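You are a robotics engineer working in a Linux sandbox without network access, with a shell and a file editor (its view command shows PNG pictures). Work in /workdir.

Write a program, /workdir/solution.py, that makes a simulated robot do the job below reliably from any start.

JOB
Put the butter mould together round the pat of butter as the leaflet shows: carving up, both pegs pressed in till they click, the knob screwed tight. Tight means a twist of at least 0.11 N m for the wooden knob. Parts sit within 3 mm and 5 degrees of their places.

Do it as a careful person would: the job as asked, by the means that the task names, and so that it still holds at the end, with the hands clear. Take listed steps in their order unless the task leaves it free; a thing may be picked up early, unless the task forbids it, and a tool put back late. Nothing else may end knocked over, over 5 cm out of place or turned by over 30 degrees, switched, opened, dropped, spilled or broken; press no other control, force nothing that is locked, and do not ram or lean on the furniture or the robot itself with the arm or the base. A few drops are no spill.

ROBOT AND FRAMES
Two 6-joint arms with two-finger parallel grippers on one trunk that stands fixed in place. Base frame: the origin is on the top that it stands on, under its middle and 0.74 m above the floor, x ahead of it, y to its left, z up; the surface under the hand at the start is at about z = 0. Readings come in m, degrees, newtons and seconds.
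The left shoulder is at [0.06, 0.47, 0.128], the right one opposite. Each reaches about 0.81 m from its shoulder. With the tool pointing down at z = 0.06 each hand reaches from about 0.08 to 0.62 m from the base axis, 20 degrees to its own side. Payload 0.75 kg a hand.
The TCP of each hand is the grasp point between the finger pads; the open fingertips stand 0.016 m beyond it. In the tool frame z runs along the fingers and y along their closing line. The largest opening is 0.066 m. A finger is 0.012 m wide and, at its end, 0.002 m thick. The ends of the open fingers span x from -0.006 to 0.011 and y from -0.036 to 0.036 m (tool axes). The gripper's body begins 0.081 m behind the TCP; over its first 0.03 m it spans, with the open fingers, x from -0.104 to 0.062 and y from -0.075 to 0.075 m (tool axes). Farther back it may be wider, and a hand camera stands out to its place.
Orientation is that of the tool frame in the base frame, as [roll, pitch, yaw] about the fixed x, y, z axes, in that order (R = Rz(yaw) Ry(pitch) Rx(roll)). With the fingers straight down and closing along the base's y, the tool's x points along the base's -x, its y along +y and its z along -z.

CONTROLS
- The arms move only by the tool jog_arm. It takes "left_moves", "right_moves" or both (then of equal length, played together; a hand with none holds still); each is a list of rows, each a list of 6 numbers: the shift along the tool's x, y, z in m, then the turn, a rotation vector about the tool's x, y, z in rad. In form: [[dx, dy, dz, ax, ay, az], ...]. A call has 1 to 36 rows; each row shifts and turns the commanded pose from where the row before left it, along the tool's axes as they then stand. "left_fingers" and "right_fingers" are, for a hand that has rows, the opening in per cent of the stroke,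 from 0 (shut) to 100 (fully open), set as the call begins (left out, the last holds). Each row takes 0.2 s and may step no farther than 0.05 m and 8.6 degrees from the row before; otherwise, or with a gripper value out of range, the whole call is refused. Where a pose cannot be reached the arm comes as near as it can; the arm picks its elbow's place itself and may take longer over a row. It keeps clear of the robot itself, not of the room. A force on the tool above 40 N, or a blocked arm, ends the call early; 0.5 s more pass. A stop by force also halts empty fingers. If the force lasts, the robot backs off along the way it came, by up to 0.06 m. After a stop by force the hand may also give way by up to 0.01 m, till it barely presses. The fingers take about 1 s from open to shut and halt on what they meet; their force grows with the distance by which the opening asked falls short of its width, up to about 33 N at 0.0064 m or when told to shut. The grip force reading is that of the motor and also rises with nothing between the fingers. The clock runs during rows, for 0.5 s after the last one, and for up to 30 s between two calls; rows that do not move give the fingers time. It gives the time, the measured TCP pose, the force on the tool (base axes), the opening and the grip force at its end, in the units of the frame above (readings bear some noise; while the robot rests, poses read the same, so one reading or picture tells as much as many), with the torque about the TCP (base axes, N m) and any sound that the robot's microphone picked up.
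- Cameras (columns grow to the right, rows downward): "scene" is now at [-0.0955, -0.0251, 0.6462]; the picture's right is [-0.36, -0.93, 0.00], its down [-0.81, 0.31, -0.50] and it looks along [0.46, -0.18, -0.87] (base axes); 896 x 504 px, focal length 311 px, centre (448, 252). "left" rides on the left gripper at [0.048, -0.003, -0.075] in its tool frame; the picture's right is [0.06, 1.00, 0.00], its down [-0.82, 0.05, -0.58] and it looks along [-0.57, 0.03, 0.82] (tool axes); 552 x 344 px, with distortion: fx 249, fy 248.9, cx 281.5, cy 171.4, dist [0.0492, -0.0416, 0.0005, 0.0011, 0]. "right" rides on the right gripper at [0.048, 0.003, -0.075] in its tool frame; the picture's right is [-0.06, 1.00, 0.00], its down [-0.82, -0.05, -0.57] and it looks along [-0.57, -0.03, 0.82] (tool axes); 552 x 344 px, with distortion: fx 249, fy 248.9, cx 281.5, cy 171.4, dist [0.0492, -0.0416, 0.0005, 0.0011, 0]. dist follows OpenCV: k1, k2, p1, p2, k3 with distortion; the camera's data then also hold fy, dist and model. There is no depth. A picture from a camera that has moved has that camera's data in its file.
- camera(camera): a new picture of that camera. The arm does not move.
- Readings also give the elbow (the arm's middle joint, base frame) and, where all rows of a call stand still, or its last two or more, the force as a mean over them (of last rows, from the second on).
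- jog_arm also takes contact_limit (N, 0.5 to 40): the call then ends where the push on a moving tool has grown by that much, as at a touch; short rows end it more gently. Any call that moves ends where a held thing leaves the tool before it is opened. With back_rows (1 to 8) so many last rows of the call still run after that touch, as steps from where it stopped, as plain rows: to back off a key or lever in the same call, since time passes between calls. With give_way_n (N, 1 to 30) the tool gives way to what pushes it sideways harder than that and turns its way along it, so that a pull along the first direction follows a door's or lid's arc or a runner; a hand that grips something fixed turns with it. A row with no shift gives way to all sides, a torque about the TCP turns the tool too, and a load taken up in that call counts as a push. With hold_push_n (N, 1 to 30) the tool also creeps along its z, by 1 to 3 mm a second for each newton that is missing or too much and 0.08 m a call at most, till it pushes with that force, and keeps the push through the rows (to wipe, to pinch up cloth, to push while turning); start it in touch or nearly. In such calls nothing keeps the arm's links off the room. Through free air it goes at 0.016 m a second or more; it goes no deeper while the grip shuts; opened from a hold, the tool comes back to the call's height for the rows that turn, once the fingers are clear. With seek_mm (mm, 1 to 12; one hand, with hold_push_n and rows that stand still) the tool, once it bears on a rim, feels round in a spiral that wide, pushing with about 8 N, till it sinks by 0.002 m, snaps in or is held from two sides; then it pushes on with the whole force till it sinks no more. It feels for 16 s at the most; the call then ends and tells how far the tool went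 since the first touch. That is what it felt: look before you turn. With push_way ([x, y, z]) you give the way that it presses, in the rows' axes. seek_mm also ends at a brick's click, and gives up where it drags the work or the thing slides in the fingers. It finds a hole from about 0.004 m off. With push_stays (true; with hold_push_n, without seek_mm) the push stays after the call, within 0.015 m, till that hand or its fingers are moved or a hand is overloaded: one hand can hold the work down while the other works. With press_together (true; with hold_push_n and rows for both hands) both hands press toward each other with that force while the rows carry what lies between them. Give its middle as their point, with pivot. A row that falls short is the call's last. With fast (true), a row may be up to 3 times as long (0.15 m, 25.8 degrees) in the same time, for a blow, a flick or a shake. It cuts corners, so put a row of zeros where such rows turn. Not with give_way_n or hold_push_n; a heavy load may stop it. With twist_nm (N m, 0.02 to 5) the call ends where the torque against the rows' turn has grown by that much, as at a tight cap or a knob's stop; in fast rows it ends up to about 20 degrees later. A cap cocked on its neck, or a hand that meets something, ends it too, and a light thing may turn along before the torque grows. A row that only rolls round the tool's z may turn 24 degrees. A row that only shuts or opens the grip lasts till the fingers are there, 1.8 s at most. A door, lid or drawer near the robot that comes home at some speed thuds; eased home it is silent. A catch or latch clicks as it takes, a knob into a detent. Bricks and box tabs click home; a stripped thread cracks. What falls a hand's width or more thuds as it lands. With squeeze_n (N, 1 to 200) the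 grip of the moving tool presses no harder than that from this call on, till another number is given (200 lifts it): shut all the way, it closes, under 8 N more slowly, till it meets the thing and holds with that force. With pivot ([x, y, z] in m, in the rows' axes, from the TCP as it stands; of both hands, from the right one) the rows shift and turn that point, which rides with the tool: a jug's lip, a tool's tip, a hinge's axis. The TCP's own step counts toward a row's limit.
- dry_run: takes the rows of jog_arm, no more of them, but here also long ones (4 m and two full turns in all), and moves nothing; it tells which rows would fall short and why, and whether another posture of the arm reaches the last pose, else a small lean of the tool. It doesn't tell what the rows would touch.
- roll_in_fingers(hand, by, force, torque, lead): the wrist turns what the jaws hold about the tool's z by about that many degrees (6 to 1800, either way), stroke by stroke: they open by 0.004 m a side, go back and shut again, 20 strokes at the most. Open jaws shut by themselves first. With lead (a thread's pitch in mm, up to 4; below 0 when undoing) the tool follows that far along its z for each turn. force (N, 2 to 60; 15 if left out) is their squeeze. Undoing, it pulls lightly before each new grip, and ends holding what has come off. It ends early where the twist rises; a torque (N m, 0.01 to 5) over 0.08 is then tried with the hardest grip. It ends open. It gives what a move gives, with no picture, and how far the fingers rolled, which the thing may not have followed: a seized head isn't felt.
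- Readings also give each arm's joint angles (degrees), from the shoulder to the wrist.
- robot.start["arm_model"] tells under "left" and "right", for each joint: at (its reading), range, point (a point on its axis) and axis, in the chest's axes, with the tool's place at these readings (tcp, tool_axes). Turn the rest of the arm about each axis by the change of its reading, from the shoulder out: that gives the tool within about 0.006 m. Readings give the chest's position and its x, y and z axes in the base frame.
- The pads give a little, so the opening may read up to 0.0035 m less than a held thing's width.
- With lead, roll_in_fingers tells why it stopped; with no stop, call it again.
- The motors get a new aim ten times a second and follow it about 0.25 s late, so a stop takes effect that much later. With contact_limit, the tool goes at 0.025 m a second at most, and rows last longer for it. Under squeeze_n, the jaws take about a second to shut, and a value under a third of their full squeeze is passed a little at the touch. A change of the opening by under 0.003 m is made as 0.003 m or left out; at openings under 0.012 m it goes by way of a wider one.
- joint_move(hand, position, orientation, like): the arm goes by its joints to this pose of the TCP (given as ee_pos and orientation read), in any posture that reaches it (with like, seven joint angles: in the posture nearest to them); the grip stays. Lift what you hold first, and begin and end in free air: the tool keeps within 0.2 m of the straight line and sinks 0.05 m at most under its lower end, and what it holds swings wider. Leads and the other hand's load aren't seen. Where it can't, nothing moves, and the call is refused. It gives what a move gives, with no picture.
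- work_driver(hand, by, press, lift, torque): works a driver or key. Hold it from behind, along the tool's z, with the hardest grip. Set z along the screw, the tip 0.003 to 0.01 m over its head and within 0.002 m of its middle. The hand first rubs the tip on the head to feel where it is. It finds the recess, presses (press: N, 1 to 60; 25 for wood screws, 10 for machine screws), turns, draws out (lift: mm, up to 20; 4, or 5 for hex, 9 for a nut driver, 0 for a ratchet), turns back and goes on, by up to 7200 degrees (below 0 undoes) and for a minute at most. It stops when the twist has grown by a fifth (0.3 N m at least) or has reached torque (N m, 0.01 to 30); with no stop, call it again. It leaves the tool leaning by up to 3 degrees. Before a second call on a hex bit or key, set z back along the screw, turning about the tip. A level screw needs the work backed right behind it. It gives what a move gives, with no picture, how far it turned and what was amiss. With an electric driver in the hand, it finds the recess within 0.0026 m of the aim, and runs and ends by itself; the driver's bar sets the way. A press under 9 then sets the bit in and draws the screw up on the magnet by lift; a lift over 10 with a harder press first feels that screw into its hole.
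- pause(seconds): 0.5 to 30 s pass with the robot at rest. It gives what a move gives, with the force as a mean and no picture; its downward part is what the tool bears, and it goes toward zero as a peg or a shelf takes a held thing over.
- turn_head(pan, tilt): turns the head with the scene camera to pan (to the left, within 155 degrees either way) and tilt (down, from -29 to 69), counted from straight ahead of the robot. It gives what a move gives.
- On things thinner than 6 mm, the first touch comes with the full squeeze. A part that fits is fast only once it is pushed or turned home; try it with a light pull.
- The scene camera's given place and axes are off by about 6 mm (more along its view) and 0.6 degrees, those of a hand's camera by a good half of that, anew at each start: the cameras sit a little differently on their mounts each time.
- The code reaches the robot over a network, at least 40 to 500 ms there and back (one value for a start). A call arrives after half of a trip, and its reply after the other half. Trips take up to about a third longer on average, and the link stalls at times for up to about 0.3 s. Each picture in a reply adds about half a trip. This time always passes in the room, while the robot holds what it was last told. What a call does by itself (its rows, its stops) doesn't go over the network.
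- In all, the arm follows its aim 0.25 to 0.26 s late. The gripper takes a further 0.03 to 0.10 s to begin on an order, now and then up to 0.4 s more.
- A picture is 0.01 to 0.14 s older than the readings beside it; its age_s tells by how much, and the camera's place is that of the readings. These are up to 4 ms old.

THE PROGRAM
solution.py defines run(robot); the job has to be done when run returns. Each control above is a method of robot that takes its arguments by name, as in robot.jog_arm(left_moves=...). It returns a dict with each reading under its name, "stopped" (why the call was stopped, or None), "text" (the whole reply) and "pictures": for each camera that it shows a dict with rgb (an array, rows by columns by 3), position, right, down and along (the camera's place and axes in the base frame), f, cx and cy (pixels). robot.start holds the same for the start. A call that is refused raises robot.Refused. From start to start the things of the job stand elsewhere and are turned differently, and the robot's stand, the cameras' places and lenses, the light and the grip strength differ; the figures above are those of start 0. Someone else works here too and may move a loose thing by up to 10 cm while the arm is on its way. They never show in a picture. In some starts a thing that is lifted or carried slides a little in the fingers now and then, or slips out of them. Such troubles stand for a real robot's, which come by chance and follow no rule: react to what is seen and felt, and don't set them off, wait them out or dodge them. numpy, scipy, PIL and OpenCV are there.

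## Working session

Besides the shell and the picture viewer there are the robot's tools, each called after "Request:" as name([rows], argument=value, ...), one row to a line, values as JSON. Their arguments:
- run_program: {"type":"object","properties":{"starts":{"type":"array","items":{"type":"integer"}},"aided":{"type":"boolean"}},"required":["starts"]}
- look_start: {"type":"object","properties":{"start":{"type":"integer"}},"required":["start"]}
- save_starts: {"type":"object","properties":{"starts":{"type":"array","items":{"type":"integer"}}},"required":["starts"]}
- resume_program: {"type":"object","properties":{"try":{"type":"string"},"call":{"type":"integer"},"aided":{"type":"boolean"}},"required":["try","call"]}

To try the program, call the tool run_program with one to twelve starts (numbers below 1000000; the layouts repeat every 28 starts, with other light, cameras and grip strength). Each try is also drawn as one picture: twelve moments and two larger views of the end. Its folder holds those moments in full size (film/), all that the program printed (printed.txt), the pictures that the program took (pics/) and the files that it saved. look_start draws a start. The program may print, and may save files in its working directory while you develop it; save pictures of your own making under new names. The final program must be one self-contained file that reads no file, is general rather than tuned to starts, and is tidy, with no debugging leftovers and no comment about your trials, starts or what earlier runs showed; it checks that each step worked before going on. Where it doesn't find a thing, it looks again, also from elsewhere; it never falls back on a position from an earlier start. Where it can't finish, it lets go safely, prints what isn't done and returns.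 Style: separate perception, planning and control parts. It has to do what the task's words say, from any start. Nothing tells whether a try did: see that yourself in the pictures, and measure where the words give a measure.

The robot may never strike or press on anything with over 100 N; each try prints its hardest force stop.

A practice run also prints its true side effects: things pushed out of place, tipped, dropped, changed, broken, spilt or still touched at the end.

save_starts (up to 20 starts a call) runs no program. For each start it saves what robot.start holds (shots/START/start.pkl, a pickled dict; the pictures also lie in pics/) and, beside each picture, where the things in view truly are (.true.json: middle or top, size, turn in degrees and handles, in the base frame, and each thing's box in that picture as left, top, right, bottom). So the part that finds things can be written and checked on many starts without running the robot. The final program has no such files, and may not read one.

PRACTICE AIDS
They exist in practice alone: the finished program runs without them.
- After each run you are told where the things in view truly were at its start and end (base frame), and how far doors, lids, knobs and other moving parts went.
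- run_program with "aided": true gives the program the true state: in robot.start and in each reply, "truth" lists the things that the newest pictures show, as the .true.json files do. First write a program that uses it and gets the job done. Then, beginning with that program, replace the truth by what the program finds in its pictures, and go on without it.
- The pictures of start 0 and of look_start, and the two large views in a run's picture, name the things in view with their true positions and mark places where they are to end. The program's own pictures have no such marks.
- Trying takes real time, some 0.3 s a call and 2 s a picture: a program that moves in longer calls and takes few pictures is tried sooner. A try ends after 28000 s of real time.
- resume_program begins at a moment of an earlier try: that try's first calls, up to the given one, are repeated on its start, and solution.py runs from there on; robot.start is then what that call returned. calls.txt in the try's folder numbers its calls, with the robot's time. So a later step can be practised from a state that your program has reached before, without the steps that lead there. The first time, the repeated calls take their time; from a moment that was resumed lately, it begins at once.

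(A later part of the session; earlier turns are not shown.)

```bash
cd /workdir && cat src/f_planning.py
```

```text
# ======================================================================
# Planning
# ======================================================================

# Ways to grip: a point on the surface, the way in, the closing line, the width, how deep the
# fingertips go, how far the grip may shift along the edge and in what steps, and the largest lean.
GRIPS = {
    "block": [((0, 0, 0), -Z, Y, 59, 7, 36, 12, 50)],
    "butter": [((0, 0, 0), -Z, Y, 54, 21, 16, 8, 60)],
    "side": [((0, 0, 0), -Z, Y, 12, 9.5, 36, 18, 60)],
    "end": [((0, 0, 0), -Z, X, 8, 10.5, 22, 11, 60)],
    "yoke": [((0, 0, 0), -Z, X, 16, 11, 30, 15, 60)]
    + [((8 * face, 0, -7), -face * X, Z, 14, 12, 28, 14, 40) for face in (1, -1)]
    + [((8 * face, 48 * leg, -27), -face * X, Y, 10, 12, 0, 1, 30) for face in (1, -1) for leg in (1, -1)],
    "peg": [((0, 0, 0), -Z, Y, 18, 14, 0, 1, 60)],
    "plate": [((0, 0, 0), -Z, Y, 58, 6.5, 36, 12, 50)],
    "knob": [((0, 0, 0), -Z, Y, 32, 15, 0, 1, 60)],
}

# The boxes by which a part that has come to lie awkwardly may be gripped from any side.
BODIES = {**{kind: SHAPES[kind].bounds for kind in ("block", "butter", "end", "plate")},
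          "side": box(-90, 90, -6, 6, -62, 0), "yoke": box(-8, 8, -53, 53, -14, 0),
          "peg": box(-4, 4, -4, 4, -85, -15), "knob": box(-16, 16, -16, 16, -24, 0)}


class Mouth:
    """An opening without a lead-in, which a part enters corner first.

    The part comes leaning, so that one corner is lowest. That corner dips into the opening well inside
    its rim, slides against the walls and stays there while the part sinks and comes upright.
    """

    def __init__(self, height, depth, corner, lean, inset, beyond, sides=(1, -1)):
        self.height, self.depth, self.corner = height * MM, depth * MM, np.array(corner) * MM
        self.lean, self.inset, self.beyond = np.array(lean) * DEG, np.array(inset) * MM, np.array(beyond) * MM
        self.choices = list(itertools.product((1, -1) if lean[1] else [1], sides if lean[0] else [1]))

    def pose(self, signs, depth, lean=1, pressed=-1):
        """The part's pose in its seat's frame, with the chosen corner so far below the rim.

        `pressed` is -1 with the corner at its inset from the walls, and 1 with the corner aimed beyond them.
        """
        corner = self.corner * [*signs, 1]
        rotation = turn(self.lean * [-signs[1], signs[0], signs[0] * signs[1]] * lean)
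        aside = pressed * (self.beyond if pressed > 0 else self.inset)
        return frame(rotation, corner + np.r_[aside * signs, self.height - depth] - rotation @ corner)

    def way_in(self, signs, dip):
        """The poses that catch the dipped corner at the walls, and those that then take the part down."""
        caught = min(dip + 3 * MM, 0.7 * self.depth)
        return ([self.pose(signs, dip, 1, 1), self.pose(signs, caught, 0.8, 0.85)],
                [self.pose(signs, (caught + self.depth) / 2, 0.3, 0.5), self.pose(signs, self.depth, 0, 0)])

    def deepest(self, grip):
        """How deep the part can go before it is seated, or before fingers that hold it so meet the rim."""
        tips = carry(inverse(grip), np.array([FINGER_TIP, FINGER_HEEL]))
        return min(self.height, tips[:, 2].min() - self.corner[2]) if self.corner.all() else self.height

    def sunk(self, signs, pose):
        """How far below the rim the corner is, with the part at this pose in its seat's frame."""
        return self.height + self.corner[2] - carry(pose, self.corner[None] * [*signs, 1])[0, 2]


# The openings on each part's way into its seat: the height over the seat at which the part meets the rim, how
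# deep it then goes, its corner, its lean, the corner's inset from the walls and how far beyond them it is aimed.
MOUTHS = {
    "block": [Mouth(4, 5.5, (49.5, 29.5, -12), (4, 2.5, 0), (3, 3), (2.5, 2.5))],
    "butter": [],
    "side": [Mouth(10, 9.5, (30, 4, -72), (18, 3, 1), (3, 3), (3, 3), sides=[-1])],
    "end": [Mouth(62, 14, (4, 34.5, -62), (4, 18, -1.3), (2.5, 2.2), (2.5, 1.5))],
    "yoke": [Mouth(20, 7, (0, 43, -34), (9, 0, 0), (0, -3), (0, -3)),
             Mouth(8, 9.5, (8, 0, -14), (0, 10, 0), (2.5, 0), (2.5, 0))],
    "peg": [],
    "plate": [Mouth(14, 5, (49, 29, -12), (4, 2.5, 0), (2.5, 2.5), (1.5, 1.5))],
    "knob": [],
}

# How far above its seat a part is clear of the mould, and how much higher it waits.
ENTRY = {"butter": 0, "peg": 81 * MM, "knob": 6 * MM, **{kind: ways[0].height for kind, ways in MOUTHS.items() if ways}}
HOVER = 16 * MM

# How far a part rises out of its rack, and how far above its seat it is let go.
RISE = {"end": 0.03, "peg": 0.05}
LET_GO = {"end": 2.5 * MM, "plate": 9 * MM, "peg": 4.5 * MM}

# How far a seated part's upper corners may be seen off their places; the grooves hide those of an end.
SEATED = {"block": (3, 3, 2.5), "butter": (2, 2, 4.5), "side": (3, 3, 3.5), "end": (3, 8, 3.5),
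          "yoke": (3, 3, 3.5), "peg": (4, 4, 4), "plate": (5, 5, 10), "knob": (5, 5, 5.5)}

# How far the hand turns either way from the middle of a screwing stroke, in degrees.
SWEEP = 140

RELAY_COST, HANDOVER_COST, FAILURE_COST = 8, 12, 2

# How far a hand's camera looks aside from the fingers' line to see just past their tips.
SIGHT = 21 * DEG


class Grasp:
    """The tool's pose in a part's frame, the part's width between the fingers and how wide they come.

    `caution` is the share of its usual room that the hand must have; by `skew` it comes turned about its pads.
    """

    def __init__(self, tool, width, gap=14 * MM, cost=0.0, caution=1.0, skew=(0, 0, 0)):
        self.tool, self.width, self.cost, self.caution = tool, width, cost, caution
        self.skew = frame(turn(skew), PADS - turn(skew) @ PADS)
        self.opening = min(FULL_OPENING, width + gap)
        self.release = min(FULL_OPENING, width + 6 * MM)


class Route:
    """The (arm, grasp) pairs that hold a part in turn, to its seat or to a stop on the table."""

    def __init__(self, cost=np.inf, part=None, seat=None, holds=(), stop=None):
        self.cost, self.part, self.seat, self.holds, self.stop = cost, part, seat, holds, stop

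    def __lt__(self, other):
        return self.cost < other.cost


def first(items):
    return items[0]


def grasp_by(kind, grip, shift, lean, side, price=0, share=1, gap=14, caution=1, skew=(0, 0, 0)):
    """A grasp by one of the ways to grip; `share` is the share of the usual depth that the fingertips go."""
    point, way, closing, width, depth, _, step, _ = grip
    z = turn(closing * lean) @ way
    rotation = np.array([np.cross(side * closing, z), side * closing, z]).T
    deep = share * depth - 3 * abs(np.sin(lean))
    tip = point + np.cross(closing, way) * shift + way * deep + (z - way * np.cos(lean)) * min(5, deep / 2)
    tool = frame(rotation, tip * MM - rotation @ (FINGER_END * [kind != "knob", 1, 1]))
    price += (lean / (35 * DEG)) ** 2 + (shift / (1.1 * step)) ** 2 + (kind == "yoke") * abs(point[1]) / 12
    return Grasp(tool, width * MM, gap * MM, price, caution, skew)


@functools.lru_cache(None)
def grasps_of(kind):
    """The usual grasps of a kind of part, the best first."""
    found = [grasp_by(kind, grip, shift, lean, side) for grip in GRIPS[kind] for shift in span(*grip[5:7])
             for lean in span(grip[7], 10) * DEG for side in (1, -1)]
    return sorted(found, key=lambda grasp: grasp.cost)


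def grips_round(bounds):
    """The ways to grip a box from every side."""
    middle, size = bounds.mean(0) / MM, np.ptp(bounds, axis=0) / MM
    for (way, closing, along), sign in itertools.product(itertools.permutations(range(3)), (1, -1)):
        if size[closing] * MM < FULL_OPENING - 3 * MM:
            reach = np.clip(size[along] / 2 - 10, 0, 56)
            yield (middle - sign * EYE[way] * size[way] / 2, sign * EYE[way], EYE[closing], size[closing],
                   min(size[way] - 2, 14), reach, reach / 2 + 1, 55)


@functools.lru_cache(None)
def odd_grasps_of(kind):
    """A random choice of grasps for awkward places: from any side, shallow, narrow, skewed or close to other things."""
    chance, found = np.random.default_rng(0), []
    for grips, price in ((GRIPS[kind], 1), (list(grips_round(BODIES[kind])), 2)):
        for k in range(2500):
            grip = grips[k % len(grips)]
            shift, lean, twist, roll = chance.uniform(-1, 1, 4) * [grip[5], grip[7], 8, 6]
            shallow, narrow, bold, skewed = chance.random(4) * (chance.random(4) < 0.6)
            cost = price + 4 * shallow ** 2 + 2 * narrow + 7 * bold + skewed ** 2 * (twist ** 2 + roll ** 2) / 16
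            found.append(grasp_by(kind, grip, shift, lean * DEG, chance.choice((1, -1)), cost, 1 - 0.45 * shallow,
                                  14 - 7 * narrow, 1 - bold, skewed * np.array([roll, 0, twist]) * DEG))
    return grasps_of(kind) + found


def clearance(points, room, things, far=0.03):
    """The least room that the points have to spare from the things."""
    least = far
    for shape, pose in things:
        local = (points - pose[:3, 3]) @ pose[:3, :3]
        near = ((local > shape.bounds[0] - far) & (local < shape.bounds[1] + far)).all(1)
        if near.any():
            least = min(least, (box_distance(local[near], shape.boxes) - room[near]).min())
    return least


def hand_clearance(tool, opening, things, far=0.03, caution=1.0):
    _, points, room = hand_model(round(opening, 3))
    return clearance(carry(tool, points), caution * room, things, far)


def arm_at(arm, tool, opening):
    """The hand and the forearm as things that are in the way."""
    elbow, wrist, _ = arm.kinematics.chain(arm.kinematics.solve(tool))
    along = unit(elbow - wrist)
    across = unit(np.cross(along, Z))
    return [hand_at(tool, opening), (FOREARM, frame(np.array([along, across, np.cross(along, across)]).T, wrist))]


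def backed(tool, distance):
    return shifted(tool, -tool[:3, 2] * distance)


def at_pole(arm, tool):
    """Whether the wrist, with the tool at this pose, is close to the camera's pole or beyond it."""
    x, y, _ = tool[:3, 3] - tool[:3, 2] * Kinematics.HAND
    return x < 0.1 and y * np.sign(arm.kinematics.shoulder[1]) < 0.1


def rest_of(arm):
    """The pose in which an arm is out of the other's way and out of the scene's picture."""
    return frame(np.diag([-1.0, 1, -1]), [0.3, arm.kinematics.shoulder[1], 0.27])


def strain(arm, tool):
    """A cost for the arm's posture at this pose: high when stretched or twisted, infinite out of reach."""
    true = arm.kinematics.solve(tool)
    q = arm.calibration.read_angles(true)
    if not (arm.kinematics.within_limits(q) and true[2] > Kinematics.LOW[2]) or at_pole(arm, tool):
        return np.inf
    shoulder, elbow, forearm, wrist, roll = q[1:] / DEG
    beyond = [(shoulder - 60) / 4, (60 - elbow) / 25, (46 - elbow) / 6, (35 - wrist) / 15, (wrist - 112) / 4]
    return (np.maximum(beyond, 0) ** 2).sum() + (forearm / 70) ** 2 + (roll / 200) ** 2


def steady(shape, lying):
    """Whether the shape does not topple when it lies so."""
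    size = np.abs(lying) @ np.ptp(shape.bounds, axis=0)
    return size[2] < 1.5 * size[:2].min()


def crowding(room):
    return np.inf if room < 0.5 * MM else (2 * MM / room) ** 1.5


def aimed(arm, target, tilt, lean, spin, distance):
    """A tool pose whose camera looks at the target past the fingertips; angles from the arm's own line."""
    toward = target - arm.kinematics.shoulder
    rotation = (turn(Z * np.arctan2(toward[1], toward[0])) @ turn(-Y * tilt * DEG) @ turn(X * lean * DEG)
                @ np.diag([-1.0, 1, -1]) @ turn(Z * spin * DEG))
    return looking(arm, rotation, target, distance)


def looking(arm, rotation, target, distance):
    sight = arm.calibration.mount[:3, 3] + distance * turn(-Y * SIGHT) @ Z
    return frame(rotation, target - rotation @ sight)


def travel(q, other):
    """About how far the hand moves between two postures."""
    return np.abs(q - other) @ [0.6, 0.6, 0.5, 0.25, 0.25, 0.12]


def postures_between(q, other):
    return list(np.linspace(q, other, int(travel(q, other) / 0.015) + 2)[1:-1])


def detour(start, end, free):
    """Postures round what blocks the straight way, from random trees that grow at both ends; None if there are none."""
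    chance, trees = np.random.default_rng(0), ([[start]], [[end]])

    def linked(q, other):
        return all(map(free, postures_between(q, other)))

    for k in range(600):
        grown, other = trees[k % 2], trees[1 - k % 2]
        aim = start + (end - start) * chance.random() + chance.normal(size=6) * [15, 15, 20, 30, 25, 40] * DEG
        branch = min(grown, key=lambda b: travel(b[-1], aim))
        q = branch[-1] + (aim - branch[-1]) * min(1, 0.15 / travel(branch[-1], aim))
        if free(q) and linked(branch[-1], q):
            grown.append(branch + [q])
            across = min(other, key=lambda b: travel(b[-1], q))
            if linked(q, across[-1]):
                corners, path = (grown[-1] + across[::-1])[::1 - 2 * (k % 2)], [start]
                while len(corners) > 1:
                    skip = next(n for n in range(len(corners) - 1, 0, -1) if n == 1 or linked(corners[0], corners[n]))
                    path += postures_between(corners[0], corners[skip]) + [corners[skip]]
                    corners = corners[skip:]
                return path
    return None


def doubt(information, arms):
    """How unsure a fit with this information leaves the points at the ends of the arms, above all in height."""
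    covariance = np.linalg.inv(information + weights(spread([2, 2, 4], 2)))
    return np.sqrt(np.mean([np.diag(lever(arm) @ covariance @ lever(arm).T)[:3] @ [1, 1, 3] for arm in arms]))


class Planner:
    """Chooses arms, grasps and paths."""

    def __init__(self, world, arms):
        self.world, self.arms = world, arms
        self.unseen = []

    def other(self, arm):
        return self.arms[arm is self.arms[0]]

    def obstacles(self, *but):
        return self.world.things(*but) + [TABLE, STANDS] + self.unseen

    def beside(self, arm):
        """The other arm and what it holds."""
        other = self.other(arm)
        held = [(other.part.shape, other.tool @ other.grip)] if other.part else []
        return arm_at(other, other.tool, other.opening) + held

    # ---- paths

    def load(self, arm, opening=None):
        """Points of the hand and of what it holds, in the tool's frame, with the room they need."""
        _, points, room = hand_model(round(arm.opening if opening is None else opening, 3))
        if arm.part is None:
            return points, room
        held = carry(arm.grip, arm.part.shape.skin)
        return np.r_[points, held], np.r_[room, np.zeros(len(held))]

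    def raised(self, arm, q, height, points):
        """Postures from q upward till all the points are above the height."""
        path = [q]
        while len(path) < 30:
            tool = arm.kinematics.forward(path[-1])
            if carry(tool, points)[:, 2].min() >= height:
                break
< truncated lines 322-339 >
...rgin) / 3

        for margin in (0.02, 0.008):
            for height in (0, 0.09, 0.12, 0.15, 0.19, 0.24, 0.3):
                up, down = self.raised(arm, start, height, points), self.raised(arm, end, height, points)
                path = up + postures_between(up[-1], down[-1]) + down[::-1]
                if all(map(free, path)):
                    return path
            path = detour(start, end, lambda q: arm.kinematics.within_limits(q) and free(q))
            if path:
                return path
        return None

    def view(self, arm, target, like=None, distance=0.2):
        """A pose from which the arm's camera sees the target, turned as `like` if that can be."""
        poses = [aimed(arm, target, tilt, 0, spin, distance) for tilt in (0, 15, 30, 45)
                 for spin in range(-150, 151, 50)]
        if like is not None:
            poses.append(looking(arm, like[:3, :3], target, distance))
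        things = self.obstacles()
        costs = [0.3 * strain(arm, pose) + (0 if like is None else 2 * apart(pose, like)[1]) for pose in poses]
        for k in np.argsort(costs):
            if np.isfinite(costs[k]) and hand_clearance(poses[k], FULL_OPENING, things) > 0.015:
                return poses[k]
        if distance > 0.3:
            raise Trouble(f"the {arm.name} arm cannot look there")
        return self.view(arm, target, like, distance + 0.04)

    def lookouts(self, target):
        """Some arms and poses from which their cameras see the target from different sides."""
        things, options = self.obstacles(), []
        for arm, tilt, lean, spin in itertools.product(self.arms, (-10, 5, 20, 35, 50), (0, 25, -25), span(100, 50)):
            for distance in (0.25, 0.29):
                view = aimed(arm, target, tilt, lean, spin, distance)
                eye = (view @ arm.calibration.mount)[:3, 3] - target
                if eye[2] > 0.14 and strain(arm, view) < 5 and hand_clearance(view, FULL_OPENING, things) > 0.02:
                    options.append((eye, arm, view))
                    break
        chosen = sorted(options, key=lambda option: -unit(option[0])[2])[:1]
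        while 0 < len(chosen) < 5:
            chosen.append(max(options, key=lambda one: min(np.linalg.norm(one[0] - other[0]) for other in chosen)))
        return sorted([option[1:] for option in chosen], key=lambda option: option[0].name)

    def watch(self, holder, tools):
        """A pose from which the free arm's camera best measures the held part on the mould, at the first tool pose."""
        arm, base, shape = self.other(holder), self.world.base, holder.part.shape
        pose, (mould, members) = tools[0] @ holder.grip, self.world.mould()
        feet = carry(pose, box_points(shape.bounds, 1)[::2])
        target = 0.3 * carry(pose, shape.bounds.mean(0)[None])[0] + 0.4 * feet.mean(0) + 0.3 * base.pose[:3, 3]
        holding = [thing for tool in tools + [shifted(tools[0], Z * 0.03)]
                   for thing in arm_at(holder, tool, holder.opening)] + [(shape, pose)]
        obstacles, camera, options = self.obstacles(), copy.copy(arm.picture), []
        toward = target - arm.kinematics.shoulder
        for swing, slant, spin in itertools.product(span(60, 30), (35, 50, 65), span(180, 60)[1:]):
            rotation = (turn(Z * (np.arctan2(toward[1], toward[0]) + swing * DEG)) @ turn(-Y * slant * DEG)
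                        @ np.diag([-1.0, 1, -1]) @ turn(Z * spin * DEG) @ turn(Y * SIGHT))
            for distance in (0.2, 0.24, 0.29):
                view = looking(arm, rotation, target, distance)
                cost = strain(arm, view)
                if (cost < 6 and hand_clearance(view, FULL_OPENING, holding) > 0.025
                        and hand_clearance(view, FULL_OPENING, obstacles) > 0.015):
                    options.append((cost, view))
                    break
        rated, hidden = [], self.world.things(*members) + [hand_at(tools[0], holder.opening)]
        for cost, view in sorted(options, key=first)[:40]:
            camera.pose = view @ arm.calibration.mount
            unsure = [doubt(telling(camera, *thing, hidden + [other]), feet - thing[1][:3, 3])
                      for thing, other in itertools.permutations([(shape, pose), (mould, base.pose)])]
            rated.append((np.hypot(*unsure) * (1 + cost / 20), view))
        dbg("watch", len(options), min([np.inf] + [score for score, _ in rated]) / MM)
        for _, view in sorted(rated, key=first)[:6]:
            if self.path(arm, view):
                return view
        raise Trouble(f"the {arm.name} arm cannot watch")

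    # ---- grasps

    def lift_of(self, part, pose):
        """How far the part must rise from this pose to be clear of what is round it."""
        points, things = carry(pose, part.shape.skin), self.obstacles(part)
        return next((lift for lift in np.arange(0.015, 0.11, 0.005)
                     if clearance(points + Z * lift, 0 * points[:, 0], things) > 0.008), 0.11)

    def pick(self, arm, part, grasp, pose=None):
        """The cost of taking the part so, where it is or at the given pose, and the tool's pose for it."""
        pose = part.pose if pose is None else pose
        things, options = self.obstacles(part) + [(part.shape, pose)], []
        for alike in ALIKE[part.kind] if part.shape.profile is not None else ROUND[:1]:
            tool = pose @ alike @ grasp.tool @ grasp.skew
            if tool[2, 2] < -0.4 and abs(tool[2, 1]) < (0.75 if part.shape.profile is None else 0.35):
                lifted = strain(arm, shifted(tool, Z * RISE.get(part.kind, 0.02)))
                options.append((max(strain(arm, tool), strain(arm, backed(tool, 0.035))) + 0.3 * lifted, tool))
        best = (np.inf, None)
        for cost, tool in sorted(options, key=first):
            if cost < best[0]:
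                cost += crowding(min(hand_clearance(backed(tool, back), grasp.opening, things, caution=grasp.caution)
                                     for back in (0, 0.015, 0.035)))
                best = min(best, (cost, tool), key=first)
        return best

    def corners(self, arm, tool, place, mouth):
        """The corners with which a part, held with the tool so, can enter the mouth, with their costs; best first."""
        seat, options = self.world.base.pose @ place, []
        for signs in mouth.choices:
            pose = seat @ mouth.pose(signs, 0) @ tool
            cost = strain(arm, pose) + 0.5 * strain(arm, shifted(pose, Z * HOVER)) + 3 * (1 + pose[2, 2])
            options.append((cost, signs))
        return sorted(options)

    def put(self, arm, part, grasp, seat):
        """The cost of seating the part with this grasp, and the part's pose in the base's frame then."""
        options = []
        for alike in ALIKE[part.kind]:
            tool = self.world.base.pose @ seat @ alike @ grasp.tool
            if tool[2, 2] < (-0.99 if part.kind == "knob" else -0.55) and np.isfinite(strain(arm, tool)):
                entries = [self.corners(arm, grasp.tool, seat @ alike, mouth)[0][0] for mouth in MOUTHS[part.kind]]
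                entry = max(entries or [strain(arm, shifted(tool, Z * (ENTRY[part.kind] + HOVER)))])
                options.append((strain(arm, tool) + 0.5 * entry, tool, seat @ alike))
        best, things = (np.inf, None), self.obstacles(part)
        for cost, tool, place in sorted(options, key=first):
            if cost < best[0]:
                tool = shifted(tool, Z * LET_GO.get(part.kind, 0))
                cost += min(crowding(hand_clearance(tool, grasp.release, things) + MM), 100)
                best = min(best, (cost, place), key=first)
        return best

    def meeting(self, giver, given, taker, taken):
        """Where a part can pass from one grasp to the other: the cost and the part's pose."""
        way_a, way_b, best = given.tool[:3, 2], taken.tool[:3, 2], (np.inf, None)
        if not -0.45 < way_a @ way_b < 0.6 or apart(given.tool, taken.tool)[0] < 0.035:
            return best
        room = hand_clearance(taken.tool, taken.opening, [hand_at(given.tool, given.opening)])
        if room < 0.008:
            return best
        across, down = unit(way_b - way_a), unit(way_a + way_b)
        local = np.array([np.cross(across, -down), across, -down]).T
        facing = turn(Z * np.pi * (taker.name == "left"))
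        middle = (given.tool[:3, 3] + taken.tool[:3, 3]) / 2
        for x, tip, swing in itertools.product((0.22, 0.3), (0, 20, -20), (0, 20)):
            rotation = turn(-Y * swing * DEG) @ turn(X * tip * DEG) @ facing @ local.T
            pose = frame(rotation, np.array([x, 0, 0.22]) - rotation @ middle)
            cost = strain(giver, pose @ given.tool) + strain(taker, pose @ taken.tool) + 0.03 / room
            best = min(best, (cost, pose), key=first)
        return best

    def free_spots(self, part, lying=EYE):
        """Poses on level ground with room round them, in reach of both arms; the best first."""
        things = self.world.things(part)[1:] + [STANDS, (Solid(SHAPES["board"].boxes[1:]), self.world.board)]
        found, round_part = [], part.shape.profile is not None and lying is EYE
        for x, y, yaw in itertools.product(span(0.18, 0.02) + 0.32, span(0.3, 0.02),
                                           [0] if round_part else range(0, 180 if lying is EYE else 360, 30)):
            pose = laid(part.shape, lying, yaw * DEG, [x, y, 0])
            corners = carry(pose, box_points(part.shape.bounds + [[-0.008], [0.008]], 0.03))
            ground = ground_height(corners, self.world.board)
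            if np.ptp(ground) == 0:
                room = clearance(corners + Z * ground[0], 0 * ground, things, 0.04)
                if room > 0.012:
                    found.append((np.hypot(x - 0.1, 1.5 * y) - 5 * room, shifted(pose, Z * ground[0])))
        return [pose for _, pose in sorted(found, key=first)]

    # ---- routes

    def starts(self, part, pose=None, grasps=grasps_of):
        """The ways to take the part, as cost, arm and grasp; the best first."""
        if part.holder is not None and pose is None:
            return [(0, part.holder, part.holder.grasp())]
        options = [(self.pick(arm, part, grasp, pose)[0] + grasp.cost + FAILURE_COST * part.failures(arm, grasp),
                    arm, grasp) for arm in self.arms for grasp in grasps(part.kind)]
        return sorted([option for option in options if np.isfinite(option[0])], key=first)[:200]

    def blocked(self, part, seat):
        """Whether another loose part is in the way of this one at the seat."""
        others = [(other.shape, other.pose) for other in self.world.of_kind(part.kind)
                  if other is not part and other.seat is None and other.pose is not None]
        points = carry(self.world.base.pose @ seat, part.shape.skin)
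        return clearance(np.r_[points, points + Z * 0.03], np.zeros(2 * len(points)), others) < 6 * MM

    def direct(self, part, starts, seat):
        best = Route()
        for cost, arm, grasp in starts:
            if cost < best.cost:
                best = min(best, Route(cost + self.put(arm, part, grasp, seat)[0], part, seat, [(arm, grasp)]))
        return best

    def by_table(self, part, starts, seat):
        """One hand puts the part down upright, to be taken again."""
        best, stops = Route(), [] if part.kind in RACKED else self.free_spots(part)
        for stop in stops[:6] + stops[6::len(stops) // 12 + 1]:
            for alike in ALIKE[part.kind] if part.shape.profile is None else ROUND[:1]:
                cost, hold = min([(cost + self.pick(arm, part, grasp, stop @ alike)[0], (arm, grasp))
                                  for cost, arm, grasp in starts[:12]], key=first)
                if cost + RELAY_COST < best.cost:
                    onward = self.direct(part, self.starts(part, stop @ alike), seat)
                    best = min(best, Route(cost + RELAY_COST + onward.cost, part, seat, [hold], stop @ alike))
            if best.cost < RELAY_COST + 6:
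                break
        return best

    def by_hands(self, part, starts, seat):
        """The part goes from hand to hand, and back if need be."""
        ends = [(self.put(arm, part, g, seat)[0] + g.cost, arm, g) for arm in self.arms for g in grasps_of(part.kind)]
        pairs = [(a[0] + b[0], a[1:], b[1:]) for a in starts for b in ends if np.isfinite(b[0])]
        best = Route()
        for cost, one, last in sorted(pairs, key=first):
            if one[0] is not last[0] and cost + HANDOVER_COST < best.cost:
                best = min(best, Route(cost + HANDOVER_COST + self.meeting(*one, *last)[0], part, seat, [one, last]))
        for cost, one, last in sorted(pairs, key=first)[:400:8]:
            worth_it = one[0] is last[0] and cost + 2 * HANDOVER_COST < best.cost
            for grasp in grasps_of(part.kind)[::3] if worth_it else ():
                middle = self.other(one[0]), grasp
                more = self.meeting(*one, *middle)[0]
                if np.isfinite(more):
                    more += self.meeting(*middle, *last)[0] + 2 * HANDOVER_COST
                    best = min(best, Route(cost + more, part, seat, [one, middle, last]))
        return best

    def by_turning_over(self, part, starts):
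        """One hand lays the part on free ground, on another face if it can, from where the way on may be easier."""
        faces = [lying for lying in (ON_X_FACE, ON_X_FACE.T, ON_Y_FACE, ON_Y_FACE.T) if steady(part.shape, lying)
                 and (part.propped or part.holder or lying[2] @ part.pose[2, :3] < 0.9)]
        best = Route()
        for lying, price in [(lying, 0) for lying in faces] + [(part.pose[:3, :3], 50)]:
            for stop in self.free_spots(part, lying)[:400:10] if starts and price < best.cost else ():
                for cost, arm, grasp in starts:
                    if cost + price < best.cost:
                        cost += price + self.pick(arm, part, grasp, stop)[0]
                        best = min(best, Route(cost, part, None, [(arm, grasp)], stop))
        return best

    def route(self, parts, seats):
        """The cheapest way of one of the parts into one of the seats; its cost is infinite if there is none."""
        best = Route()
        for grasps in (grasps_of, odd_grasps_of):
            starts = [self.starts(part, grasps=grasps) for part in parts]
            for way, price in ((self.direct, 0), (self.by_table, RELAY_COST), (self.by_hands, HANDOVER_COST)):
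                for (part, options), seat in itertools.product(zip(parts, starts), seats):
                    if options and options[0][0] + price + 3 * (price > 0) < best.cost and not self.blocked(part, seat):
                        best = min(best, way(part, options, seat))
            if best.cost < 25:
                return best
        for part, options in zip(parts, starts) if not np.isfinite(best.cost) else ():
            best = min(best, self.by_turning_over(part, options))
        return best
```

```bash
cd /workdir && cat src/g_arm.py; grep -n -E "MISHAP|EVENT|ROUTE|sunk|stands" runs/060_start164/dbg.txt | head -120
```

```text
# ======================================================================
# Control
# ======================================================================

# The fingers' squeeze in newtons: on butter, on the knob, and their hardest.
BUTTER_SQUEEZE, SCREWING_SQUEEZE, FULL_SQUEEZE = 4.5, 22, 200

# The twist in newton metres at which the knob is seated, and that which it must have taken, with a margin.
SNUG, TIGHT = 0.12, 0.15


class Arm:
    """Moves one arm. Poses given to it are true ones; `read` and `command` are as the motors count."""

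    # How far each joint sags and how far its friction holds it back: by itself, and for a metre of lever.
    SAG = np.array([[0, -0.33, 0.55, 0, -0.1, 0], [0, 2.67, 0, 2.5, 2, 0]]) * DEG
    DRAG = np.array([[0.18, 0, 0.35, 0.17, 0.18, 0.17], [0, 1.6, 0, 0, 0, 0]]) * DEG
    # How far each joint gives for a newton metre.
    GIVE = np.array([0.23, 0.23, 0.15, 0.95, 0.95, 0.95]) * DEG
    # Which way round the robot counts each joint.
    SIGNS = {"left": [-1, 1, 1, -1, 1, -1], "right": [1] * 6}

    def __init__(self, robot, name):
        self.robot, self.name = robot, name
        self.kinematics = Kinematics([0.06, 0.47 if name == "left" else -0.47, 0.128])
        self.calibration = Calibration(name, self.kinematics)
        self.part = self.grip = self.taken = self.picture = None
        self.heard = ""
        self.trim, self.bias = np.zeros(6), np.eye(4)
        self.note(robot.start)
        self.command = self.read

    def note(self, reply):
        rotation = Rotation.from_euler("xyz", reply[self.name + "_orientation"], degrees=True).as_matrix()
        self.read = frame(rotation, reply[self.name + "_ee_pos"]) @ self.bias
        self.opening = reply[self.name + "_opening"]
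        self.force = np.array(reply[self.name + "_wrist_force"])
        self.twist = reply[self.name + "_moment"][2]
        self.heard += reply.get("heard") or ""
        return reply

    @property
    def tool(self):
        return self.kinematics.forward(self.calibration.true_angles(self.read))

    def holds(self):
        """Whether the fingers stand as far apart as the part that they were shut on is wide."""
        return self.part is not None and -4.5 * MM < self.opening - self.taken.width < 2.5 * MM

    def clicked(self):
        return "snap" in self.heard or "click" in self.heard

    def grasp(self):
        return Grasp(inverse(self.grip), self.taken.width)

    def centred_grip(self):
        """The grip as the pads allow it: the part may have slid along them and swung about their closing line."""
        motion = self.grip @ self.taken.tool
        swing = turn(Y * (turn_vector(motion[:3, :3]) @ Y))
        return frame(swing, (carry(motion, PADS[None])[0]) * [1, 0, 1] - swing @ PADS) @ inverse(self.taken.tool)

    def look(self):
        picture = Picture(self.robot.camera(camera=self.name)["pictures"][self.name])
        read = picture.pose @ inverse(self.calibration.read_mount)
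        gap = difference(inverse(self.read) @ read, np.eye(4))
        if np.all(np.abs(gap) < spread(2, 0.5)):
            self.bias = nudged(self.bias, 0.25 * gap)
        self.read = read
        picture.pose = self.tool @ self.calibration.mount
        picture.mask_fingers(self.tool, self.opening)
        if self.calibration.board_redness is not None:
            picture.mark_warm(self.calibration.board_redness)
        self.picture = picture if self.opening > FULL_OPENING - 2 * MM else self.picture
        return picture

    def jog(self, poses, opening=None, **options):
        """Commands the poses, one for each row; returns why the arm did not get through them, if it did not.

        The robot sums up the rows, each taken to four decimals.
        """
        if opening is not None:
            options[self.name + "_fingers"] = float(np.clip(100 * opening / FULL_OPENING, 0, 100))
        poses = [pose for a, b in zip([self.command] + poses, poses) for pose in line(a, b, 0.048, 8.4 * DEG)]
        for start in range(0, len(poses), 36):
            command, rows = self.command, []
            for pose in poses[start:start + 36]:
                step = inverse(command) @ pose
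                rows.append(np.r_[step[:3, 3], turn_vector(step[:3, :3])].round(4).tolist())
                command = command @ frame(turn(rows[-1][3:]), rows[-1][:3])
            reply = self.note(self.robot.jog_arm(**{self.name + "_moves": rows}, **options))
            self.command = command
            if reply["stopped"] or "out of reach" in reply["text"]:
                self.anchor()
                return reply["stopped"] or "a pose is out of reach"
        return None

    def wait(self, seconds):
        return self.note(self.robot.pause(seconds=seconds))

    def anchor(self, command=None):
        """Commands a pose outright, by default the present one, so that the command is known again."""
        q = self.kinematics.solve(self.read)
        self.command = self.led(q.clip(-173 * DEG, 173 * DEG), 0) if command is None else command
        orientation = Rotation.from_matrix(self.command[:3, :3]).as_euler("xyz", degrees=True)
        posture = np.insert(q * self.SIGNS[self.name] / DEG, 2, 0)
        try:
            self.note(self.robot.joint_move(hand=self.name, position=self.command[:3, 3].tolist(),
                                            orientation=orientation.tolist(), like=posture.tolist()))
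        except self.robot.Refused:
            dbg("EVENT anchor refused")
            if command is None:
                self.command = self.read @ inverse(self.bias)
            else:
                self.anchor()

    def led(self, q, way, push=0):
        """The command that brings the joints to q against their weight, their friction and a downward push."""
        levers = self.kinematics.levers(q)
        lead = way * (self.DRAG[0] + self.DRAG[1] * np.abs(levers)) - self.SAG[0] - self.SAG[1] * levers
        lead += push * self.GIVE * levers
        return self.kinematics.forward(q + lead + self.trim) @ inverse(self.bias)

    def run(self, postures, **options):
        """Goes through the postures, given as the motors count them, one for each row."""
        postures = np.array([self.kinematics.solve(self.read), *postures])
        ways = np.tanh(np.diff(postures, axis=0) / (0.04 * DEG))
        poses = [self.led(q, way) for q, way in zip(postures[1:], ways)]
        stopped = self.jog(poses + [poses[-1], self.led(postures[-1], 0)], **options)
        if stopped:
            raise Trouble(f"the {self.name} arm was stopped: {stopped}")
        if apart(self.read, poses[-1])[0] > 0.04:
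            self.anchor()
            raise Trouble(f"the {self.name} arm is held back")

    def follow(self, postures, speed=1.0, **options):
        """Goes through the true postures, gently at both ends."""
        postures = np.array([self.calibration.read_angles(q) for q in postures])
        poses = [self.kinematics.forward(q) for q in postures]
        efforts = [max(np.divide(apart(a, b), [0.035, 6.5 * DEG])) + 1e-6 for a, b in zip(poses, poses[1:])]
        along = np.cumsum([0] + efforts) / speed
        marks = [0]
        while marks[-1] < along[-1]:
            marks.append(marks[-1] + min(1, 0.2 + 0.7 * marks[-1], 0.15 + 0.45 * (along[-1] - marks[-1])))
        marks = np.array(marks[1:]) * along[-1] / marks[-1]
        self.trim = np.zeros(6)
        self.run(np.array([np.interp(marks, along, angles) for angles in postures.T]).T, **options)
        self.anchor(self.command)
        dbg("anchored", difference(self.read, poses[-1]) / spread(1, 1))

    def trace(self, tools, **options):
        """Takes the tool through the true poses, one for each row."""
        self.run([self.calibration.read_angles(self.kinematics.solve(tool)) for tool in tools], **options)

    def reach(self, goal, step=5 * MM, **options):
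        """Goes straight to a goal close by."""
        self.trace(line(self.tool, goal, step), **options)

    def settle(self, goal, within=spread([0.8, 0.8, 1.2], 0.3), tries=4):
        """Goes to the goal, and again till the tool rests there."""
        for count in range(tries):
            self.reach(goal)
            miss = difference(goal, self.tool)
            dbg("settle", miss / spread(1, 1))
            if np.all(np.abs(miss) < within):
                return
            if np.linalg.norm(miss[:3]) > (7 if count else 12) * MM:
                raise Trouble(f"something is in the way of the {self.name} arm")
            self.trim += 0.4 * (self.kinematics.solve(goal) - self.kinematics.solve(self.tool))

    def press(self, tool, forces):
        """Pushes straight down at this pose, with one of the forces for each row."""
        q = self.calibration.read_angles(self.kinematics.solve(tool))
        self.jog([self.led(q, 0, force) for force in forces])

    def screw(self, tools, push=0, **options):
        """Turns the tool clockwise through the true poses while it pushes down; returns whether a twist stopped it."""
        postures = [self.calibration.read_angles(self.kinematics.solve(tool)) for tool in tools]
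        stopped = self.jog([self.led(q, np.eye(6)[5], push) for q in postures], **options)
        if stopped and "torque" not in stopped:
            raise Trouble(f"the {self.name} arm was stopped: {stopped}")
        return bool(stopped)

    def fingers(self, opening, **options):
        self.jog([self.command], opening, **options)
49:46 ROUTE block 1.87 left -0.98 False
68:66 stands [-3.28 -2.88 23.02 -3.47  2.34  0.05]
73:69 stands [-4.31 -2.77 10.07 -3.94  2.58  0.13]
81:75 stands [ 0.77 -0.69  3.08 -3.69  2.19  0.43]
82:75 sunk 4.69 of 0.54
87:78 stands [-0.63 -1.57  3.7  -0.31  0.11  1.18]
88:78 sunk 0.05 of 0.85
93:82 stands [-5.21 -2.68  8.28 -3.86  2.36  0.02]
102:89 stands [ 0.74 -0.68  2.91 -3.14  1.9   0.33]
103:89 sunk 4.32 of 0.78
108:92 stands [-1.12 -1.9   3.83 -0.17 -0.19  1.1 ]
109:92 sunk -0.09 of 0.83
114:96 stands [-3.07 -0.93  6.35 -3.76  2.24  0.03]
123:103 stands [ 0.85 -0.69  2.99 -3.43  2.05  0.27]
124:103 sunk 4.52 of 0.64
129:106 stands [-0.79 -1.58  3.72 -0.25 -0.01  1.04]
130:106 sunk 0.14 of 0.86
135:110 stands [-4.48 -1.91  6.36 -4.06  2.3  -0.11]
144:117 stands [ 0.05 -0.74  2.85 -3.17  1.87  0.34]
145:117 sunk 4.38 of 0.81
150:120 stands [-1.03 -1.9   3.88 -0.25  0.09  0.99]
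151:120 sunk -0.08 of 0.74
156:124 stands [-5.95 -3.89  7.11 -3.95  2.53 -0.14]
163:129 stands [ 0.55 -0.7   3.21 -3.24  1.93  0.18]
164:129 sunk 4.1 of 0.73
169:132 stands [-1.53 -2.13  3.95 -0.13 -0.1   1.13]
170:132 sunk -0.11 of 0.81
175:136 stands [-6.62 -4.53  8.06 -3.84  2.32 -0.06]
184:143 stands [ 0.81 -0.74  2.89 -3.23  1.88  0.33]
185:143 sunk 4.37 of 0.69
190:146 stands [-1.01 -1.8   3.83 -0.17 -0.13  1.23]
191:146 sunk -0.03 of 0.87
192:147 MISHAP the block finds no way in
193:151 ROUTE block 1.21 left -0.99 False
201:157 stands [-4.12 -2.1  19.33 -3.71  2.32  0.07]
206:160 stands [-5.29 -2.94 14.9  -4.21  3.08 -0.12]
213:165 stands [ 0.83 -0.7   2.91 -3.48  2.03  0.3 ]
214:165 sunk 4.61 of 0.69
219:168 stands [-1.   -1.8   3.76 -0.3   0.1   1.14]
220:168 sunk 0.0 of 0.77
225:172 stands [-5.08 -3.09  8.28 -4.08  2.34 -0.19]
235:180 stands [ 0.39 -0.71  2.9  -3.34  1.9   0.18]
236:180 sunk 4.43 of 0.72
241:183 stands [-0.98 -1.66  3.66 -0.3  -0.06  1.26]
242:183 sunk 0.14 of 0.83
247:187 stands [-3.39 -1.    8.07 -4.06  2.29 -0.19]
256:194 stands [ 0.81 -0.68  2.85 -3.47  2.08  0.28]
257:194 sunk 4.71 of 0.78
262:197 stands [-0.79 -1.51  3.65 -0.35 -0.07  1.24]
263:197 sunk 0.12 of 0.86
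268:201 stands [-4.56 -2.48  8.27 -4.12  2.22  0.03]
277:208 stands [ 0.69 -0.75  2.64 -3.12  1.76  0.38]
278:208 sunk 4.47 of 0.8
283:211 stands [-1.15 -1.82  3.81 -0.17  0.    1.16]
284:211 sunk 0.1 of 0.77
289:215 stands [-5.23 -4.02  8.09 -4.22  2.46 -0.06]
296:220 stands [ 0.85 -0.68  2.86 -3.26  2.05  0.28]
297:220 sunk 4.56 of 0.8
302:223 stands [-1.36 -2.16  3.92 -0.12 -0.15  0.95]
303:223 sunk -0.11 of 0.81
308:227 stands [-6.93 -5.03  7.98 -3.69  2.56 -0.15]
317:234 stands [ 0.85 -0.64  2.79 -3.43  1.99  0.25]
318:234 sunk 4.66 of 0.85
323:237 stands [-0.72 -1.63  3.84 -0.01 -0.26  0.96]
324:237 sunk -0.08 of 0.89
325:238 MISHAP the block finds no way in
326:242 ROUTE block 1.2 left -0.99 False
334:249 stands [-4.1  -2.61 20.89 -3.31  2.27 -0.09]
339:252 stands [-5.51 -3.07 15.37 -3.91  3.13 -0.06]
346:257 stands [ 0.97 -0.67  3.25 -3.45  2.03  0.09]
347:257 sunk 4.25 of 0.77
352:260 stands [-0.8  -1.84  3.71 -0.38  0.16  0.9 ]
353:260 sunk -0.05 of 0.74
358:264 stands [-4.95 -3.94  8.68 -3.98  2.37 -0.01]
367:271 stands [ 0.9  -0.68  3.05 -3.25  2.18  0.22]
368:271 sunk 4.49 of 0.81
373:274 stands [-0.71 -1.57  3.61 -0.57  0.07  1.12]
374:274 sunk 0.03 of 0.76
379:278 stands [-2.93 -1.64  8.77 -3.78  2.4  -0.28]
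386:283 stands [ 0.85 -0.83  2.81 -3.27  1.9   0.2 ]
387:283 sunk 4.49 of 0.81
392:286 stands [-1.09 -2.08  3.79 -0.3  -0.16  0.67]
393:286 sunk -0.08 of 0.73
398:290 stands [-4.19 -2.17  7.75 -3.61  2.42  0.04]
407:297 stands [ 0.82 -0.67  2.95 -3.22  2.28  0.4 ]
408:297 sunk 4.65 of 0.78
413:300 stands [-0.44 -1.47  3.64 -0.31  0.04  1.06]
414:300 sunk 0.17 of 0.79
419:304 stands [-5.08 -3.35  7.97 -3.29  2.43 -0.11]
426:309 stands [ 0.84 -0.78  2.93 -3.21  2.01  0.18]
427:309 sunk 4.43 of 0.78
432:312 stands [-1.39 -2.63  3.79 -0.17 -0.15  0.3 ]
433:312 sunk -0.01 of 0.73
438:316 stands [-5.94 -4.5   8.26 -3.49  2.21  0.01]
447:323 stands [ 0.87 -0.78  2.88 -3.26  2.01  0.27]
448:323 sunk 4.5 of 0.77
453:326 stands [-0.68 -1.6   3.67 -0.38  0.04  1.37]
454:326 sunk 0.09 of 0.73
455:327 MISHAP the block finds no way in
519:364 ROUTE block 8.0 right -0.98 False
537:383 stands [ 0.76  1.37 22.59  3.3   3.06  0.19]
542:386 stands [-2.34  1.53 12.2   4.09  2.4  -0.03]
550:392 stands [ 0.54 -0.89  6.14  3.48  2.18 -0.17]
551:392 sunk 1.5 of 3.83
556:396 stands [-3.38  2.94 11.67  3.74  2.31  0.05]
565:403 stands [ 0.58 -1.23  4.71  3.45  2.12  0.07]
566:403 sunk 2.86 of 3.82
571:406 stands [-0.07 -0.41 -0.21  0.15 -0.12 -0.21]
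572:406 sunk 4.03 of 3.88
587:417 ROUTE butter 22.47 right -0.77 False
590:420 MISHAP the butter cannot be gripped as planned
599:427 ROUTE butter 14.45 right -0.68 False
602:430 MISHAP the butter cannot be gripped as planned
610:437 ROUTE butter 11.8 right -0.77 False
620:450 MISHAP the right arm is held back
621:453 ROUTE butter 0.36 right -0.77 False
629:459 stands [ 0.17  1.26 11.19 -0.38  0.8   1.12]
634:462 stands [-0.25  0.77  7.57 -0.18  0.79  0.8 ]
646:473 MISHAP the butter does not sit in its place
654:482 ROUTE butter 0.32 left -1.00 False
```

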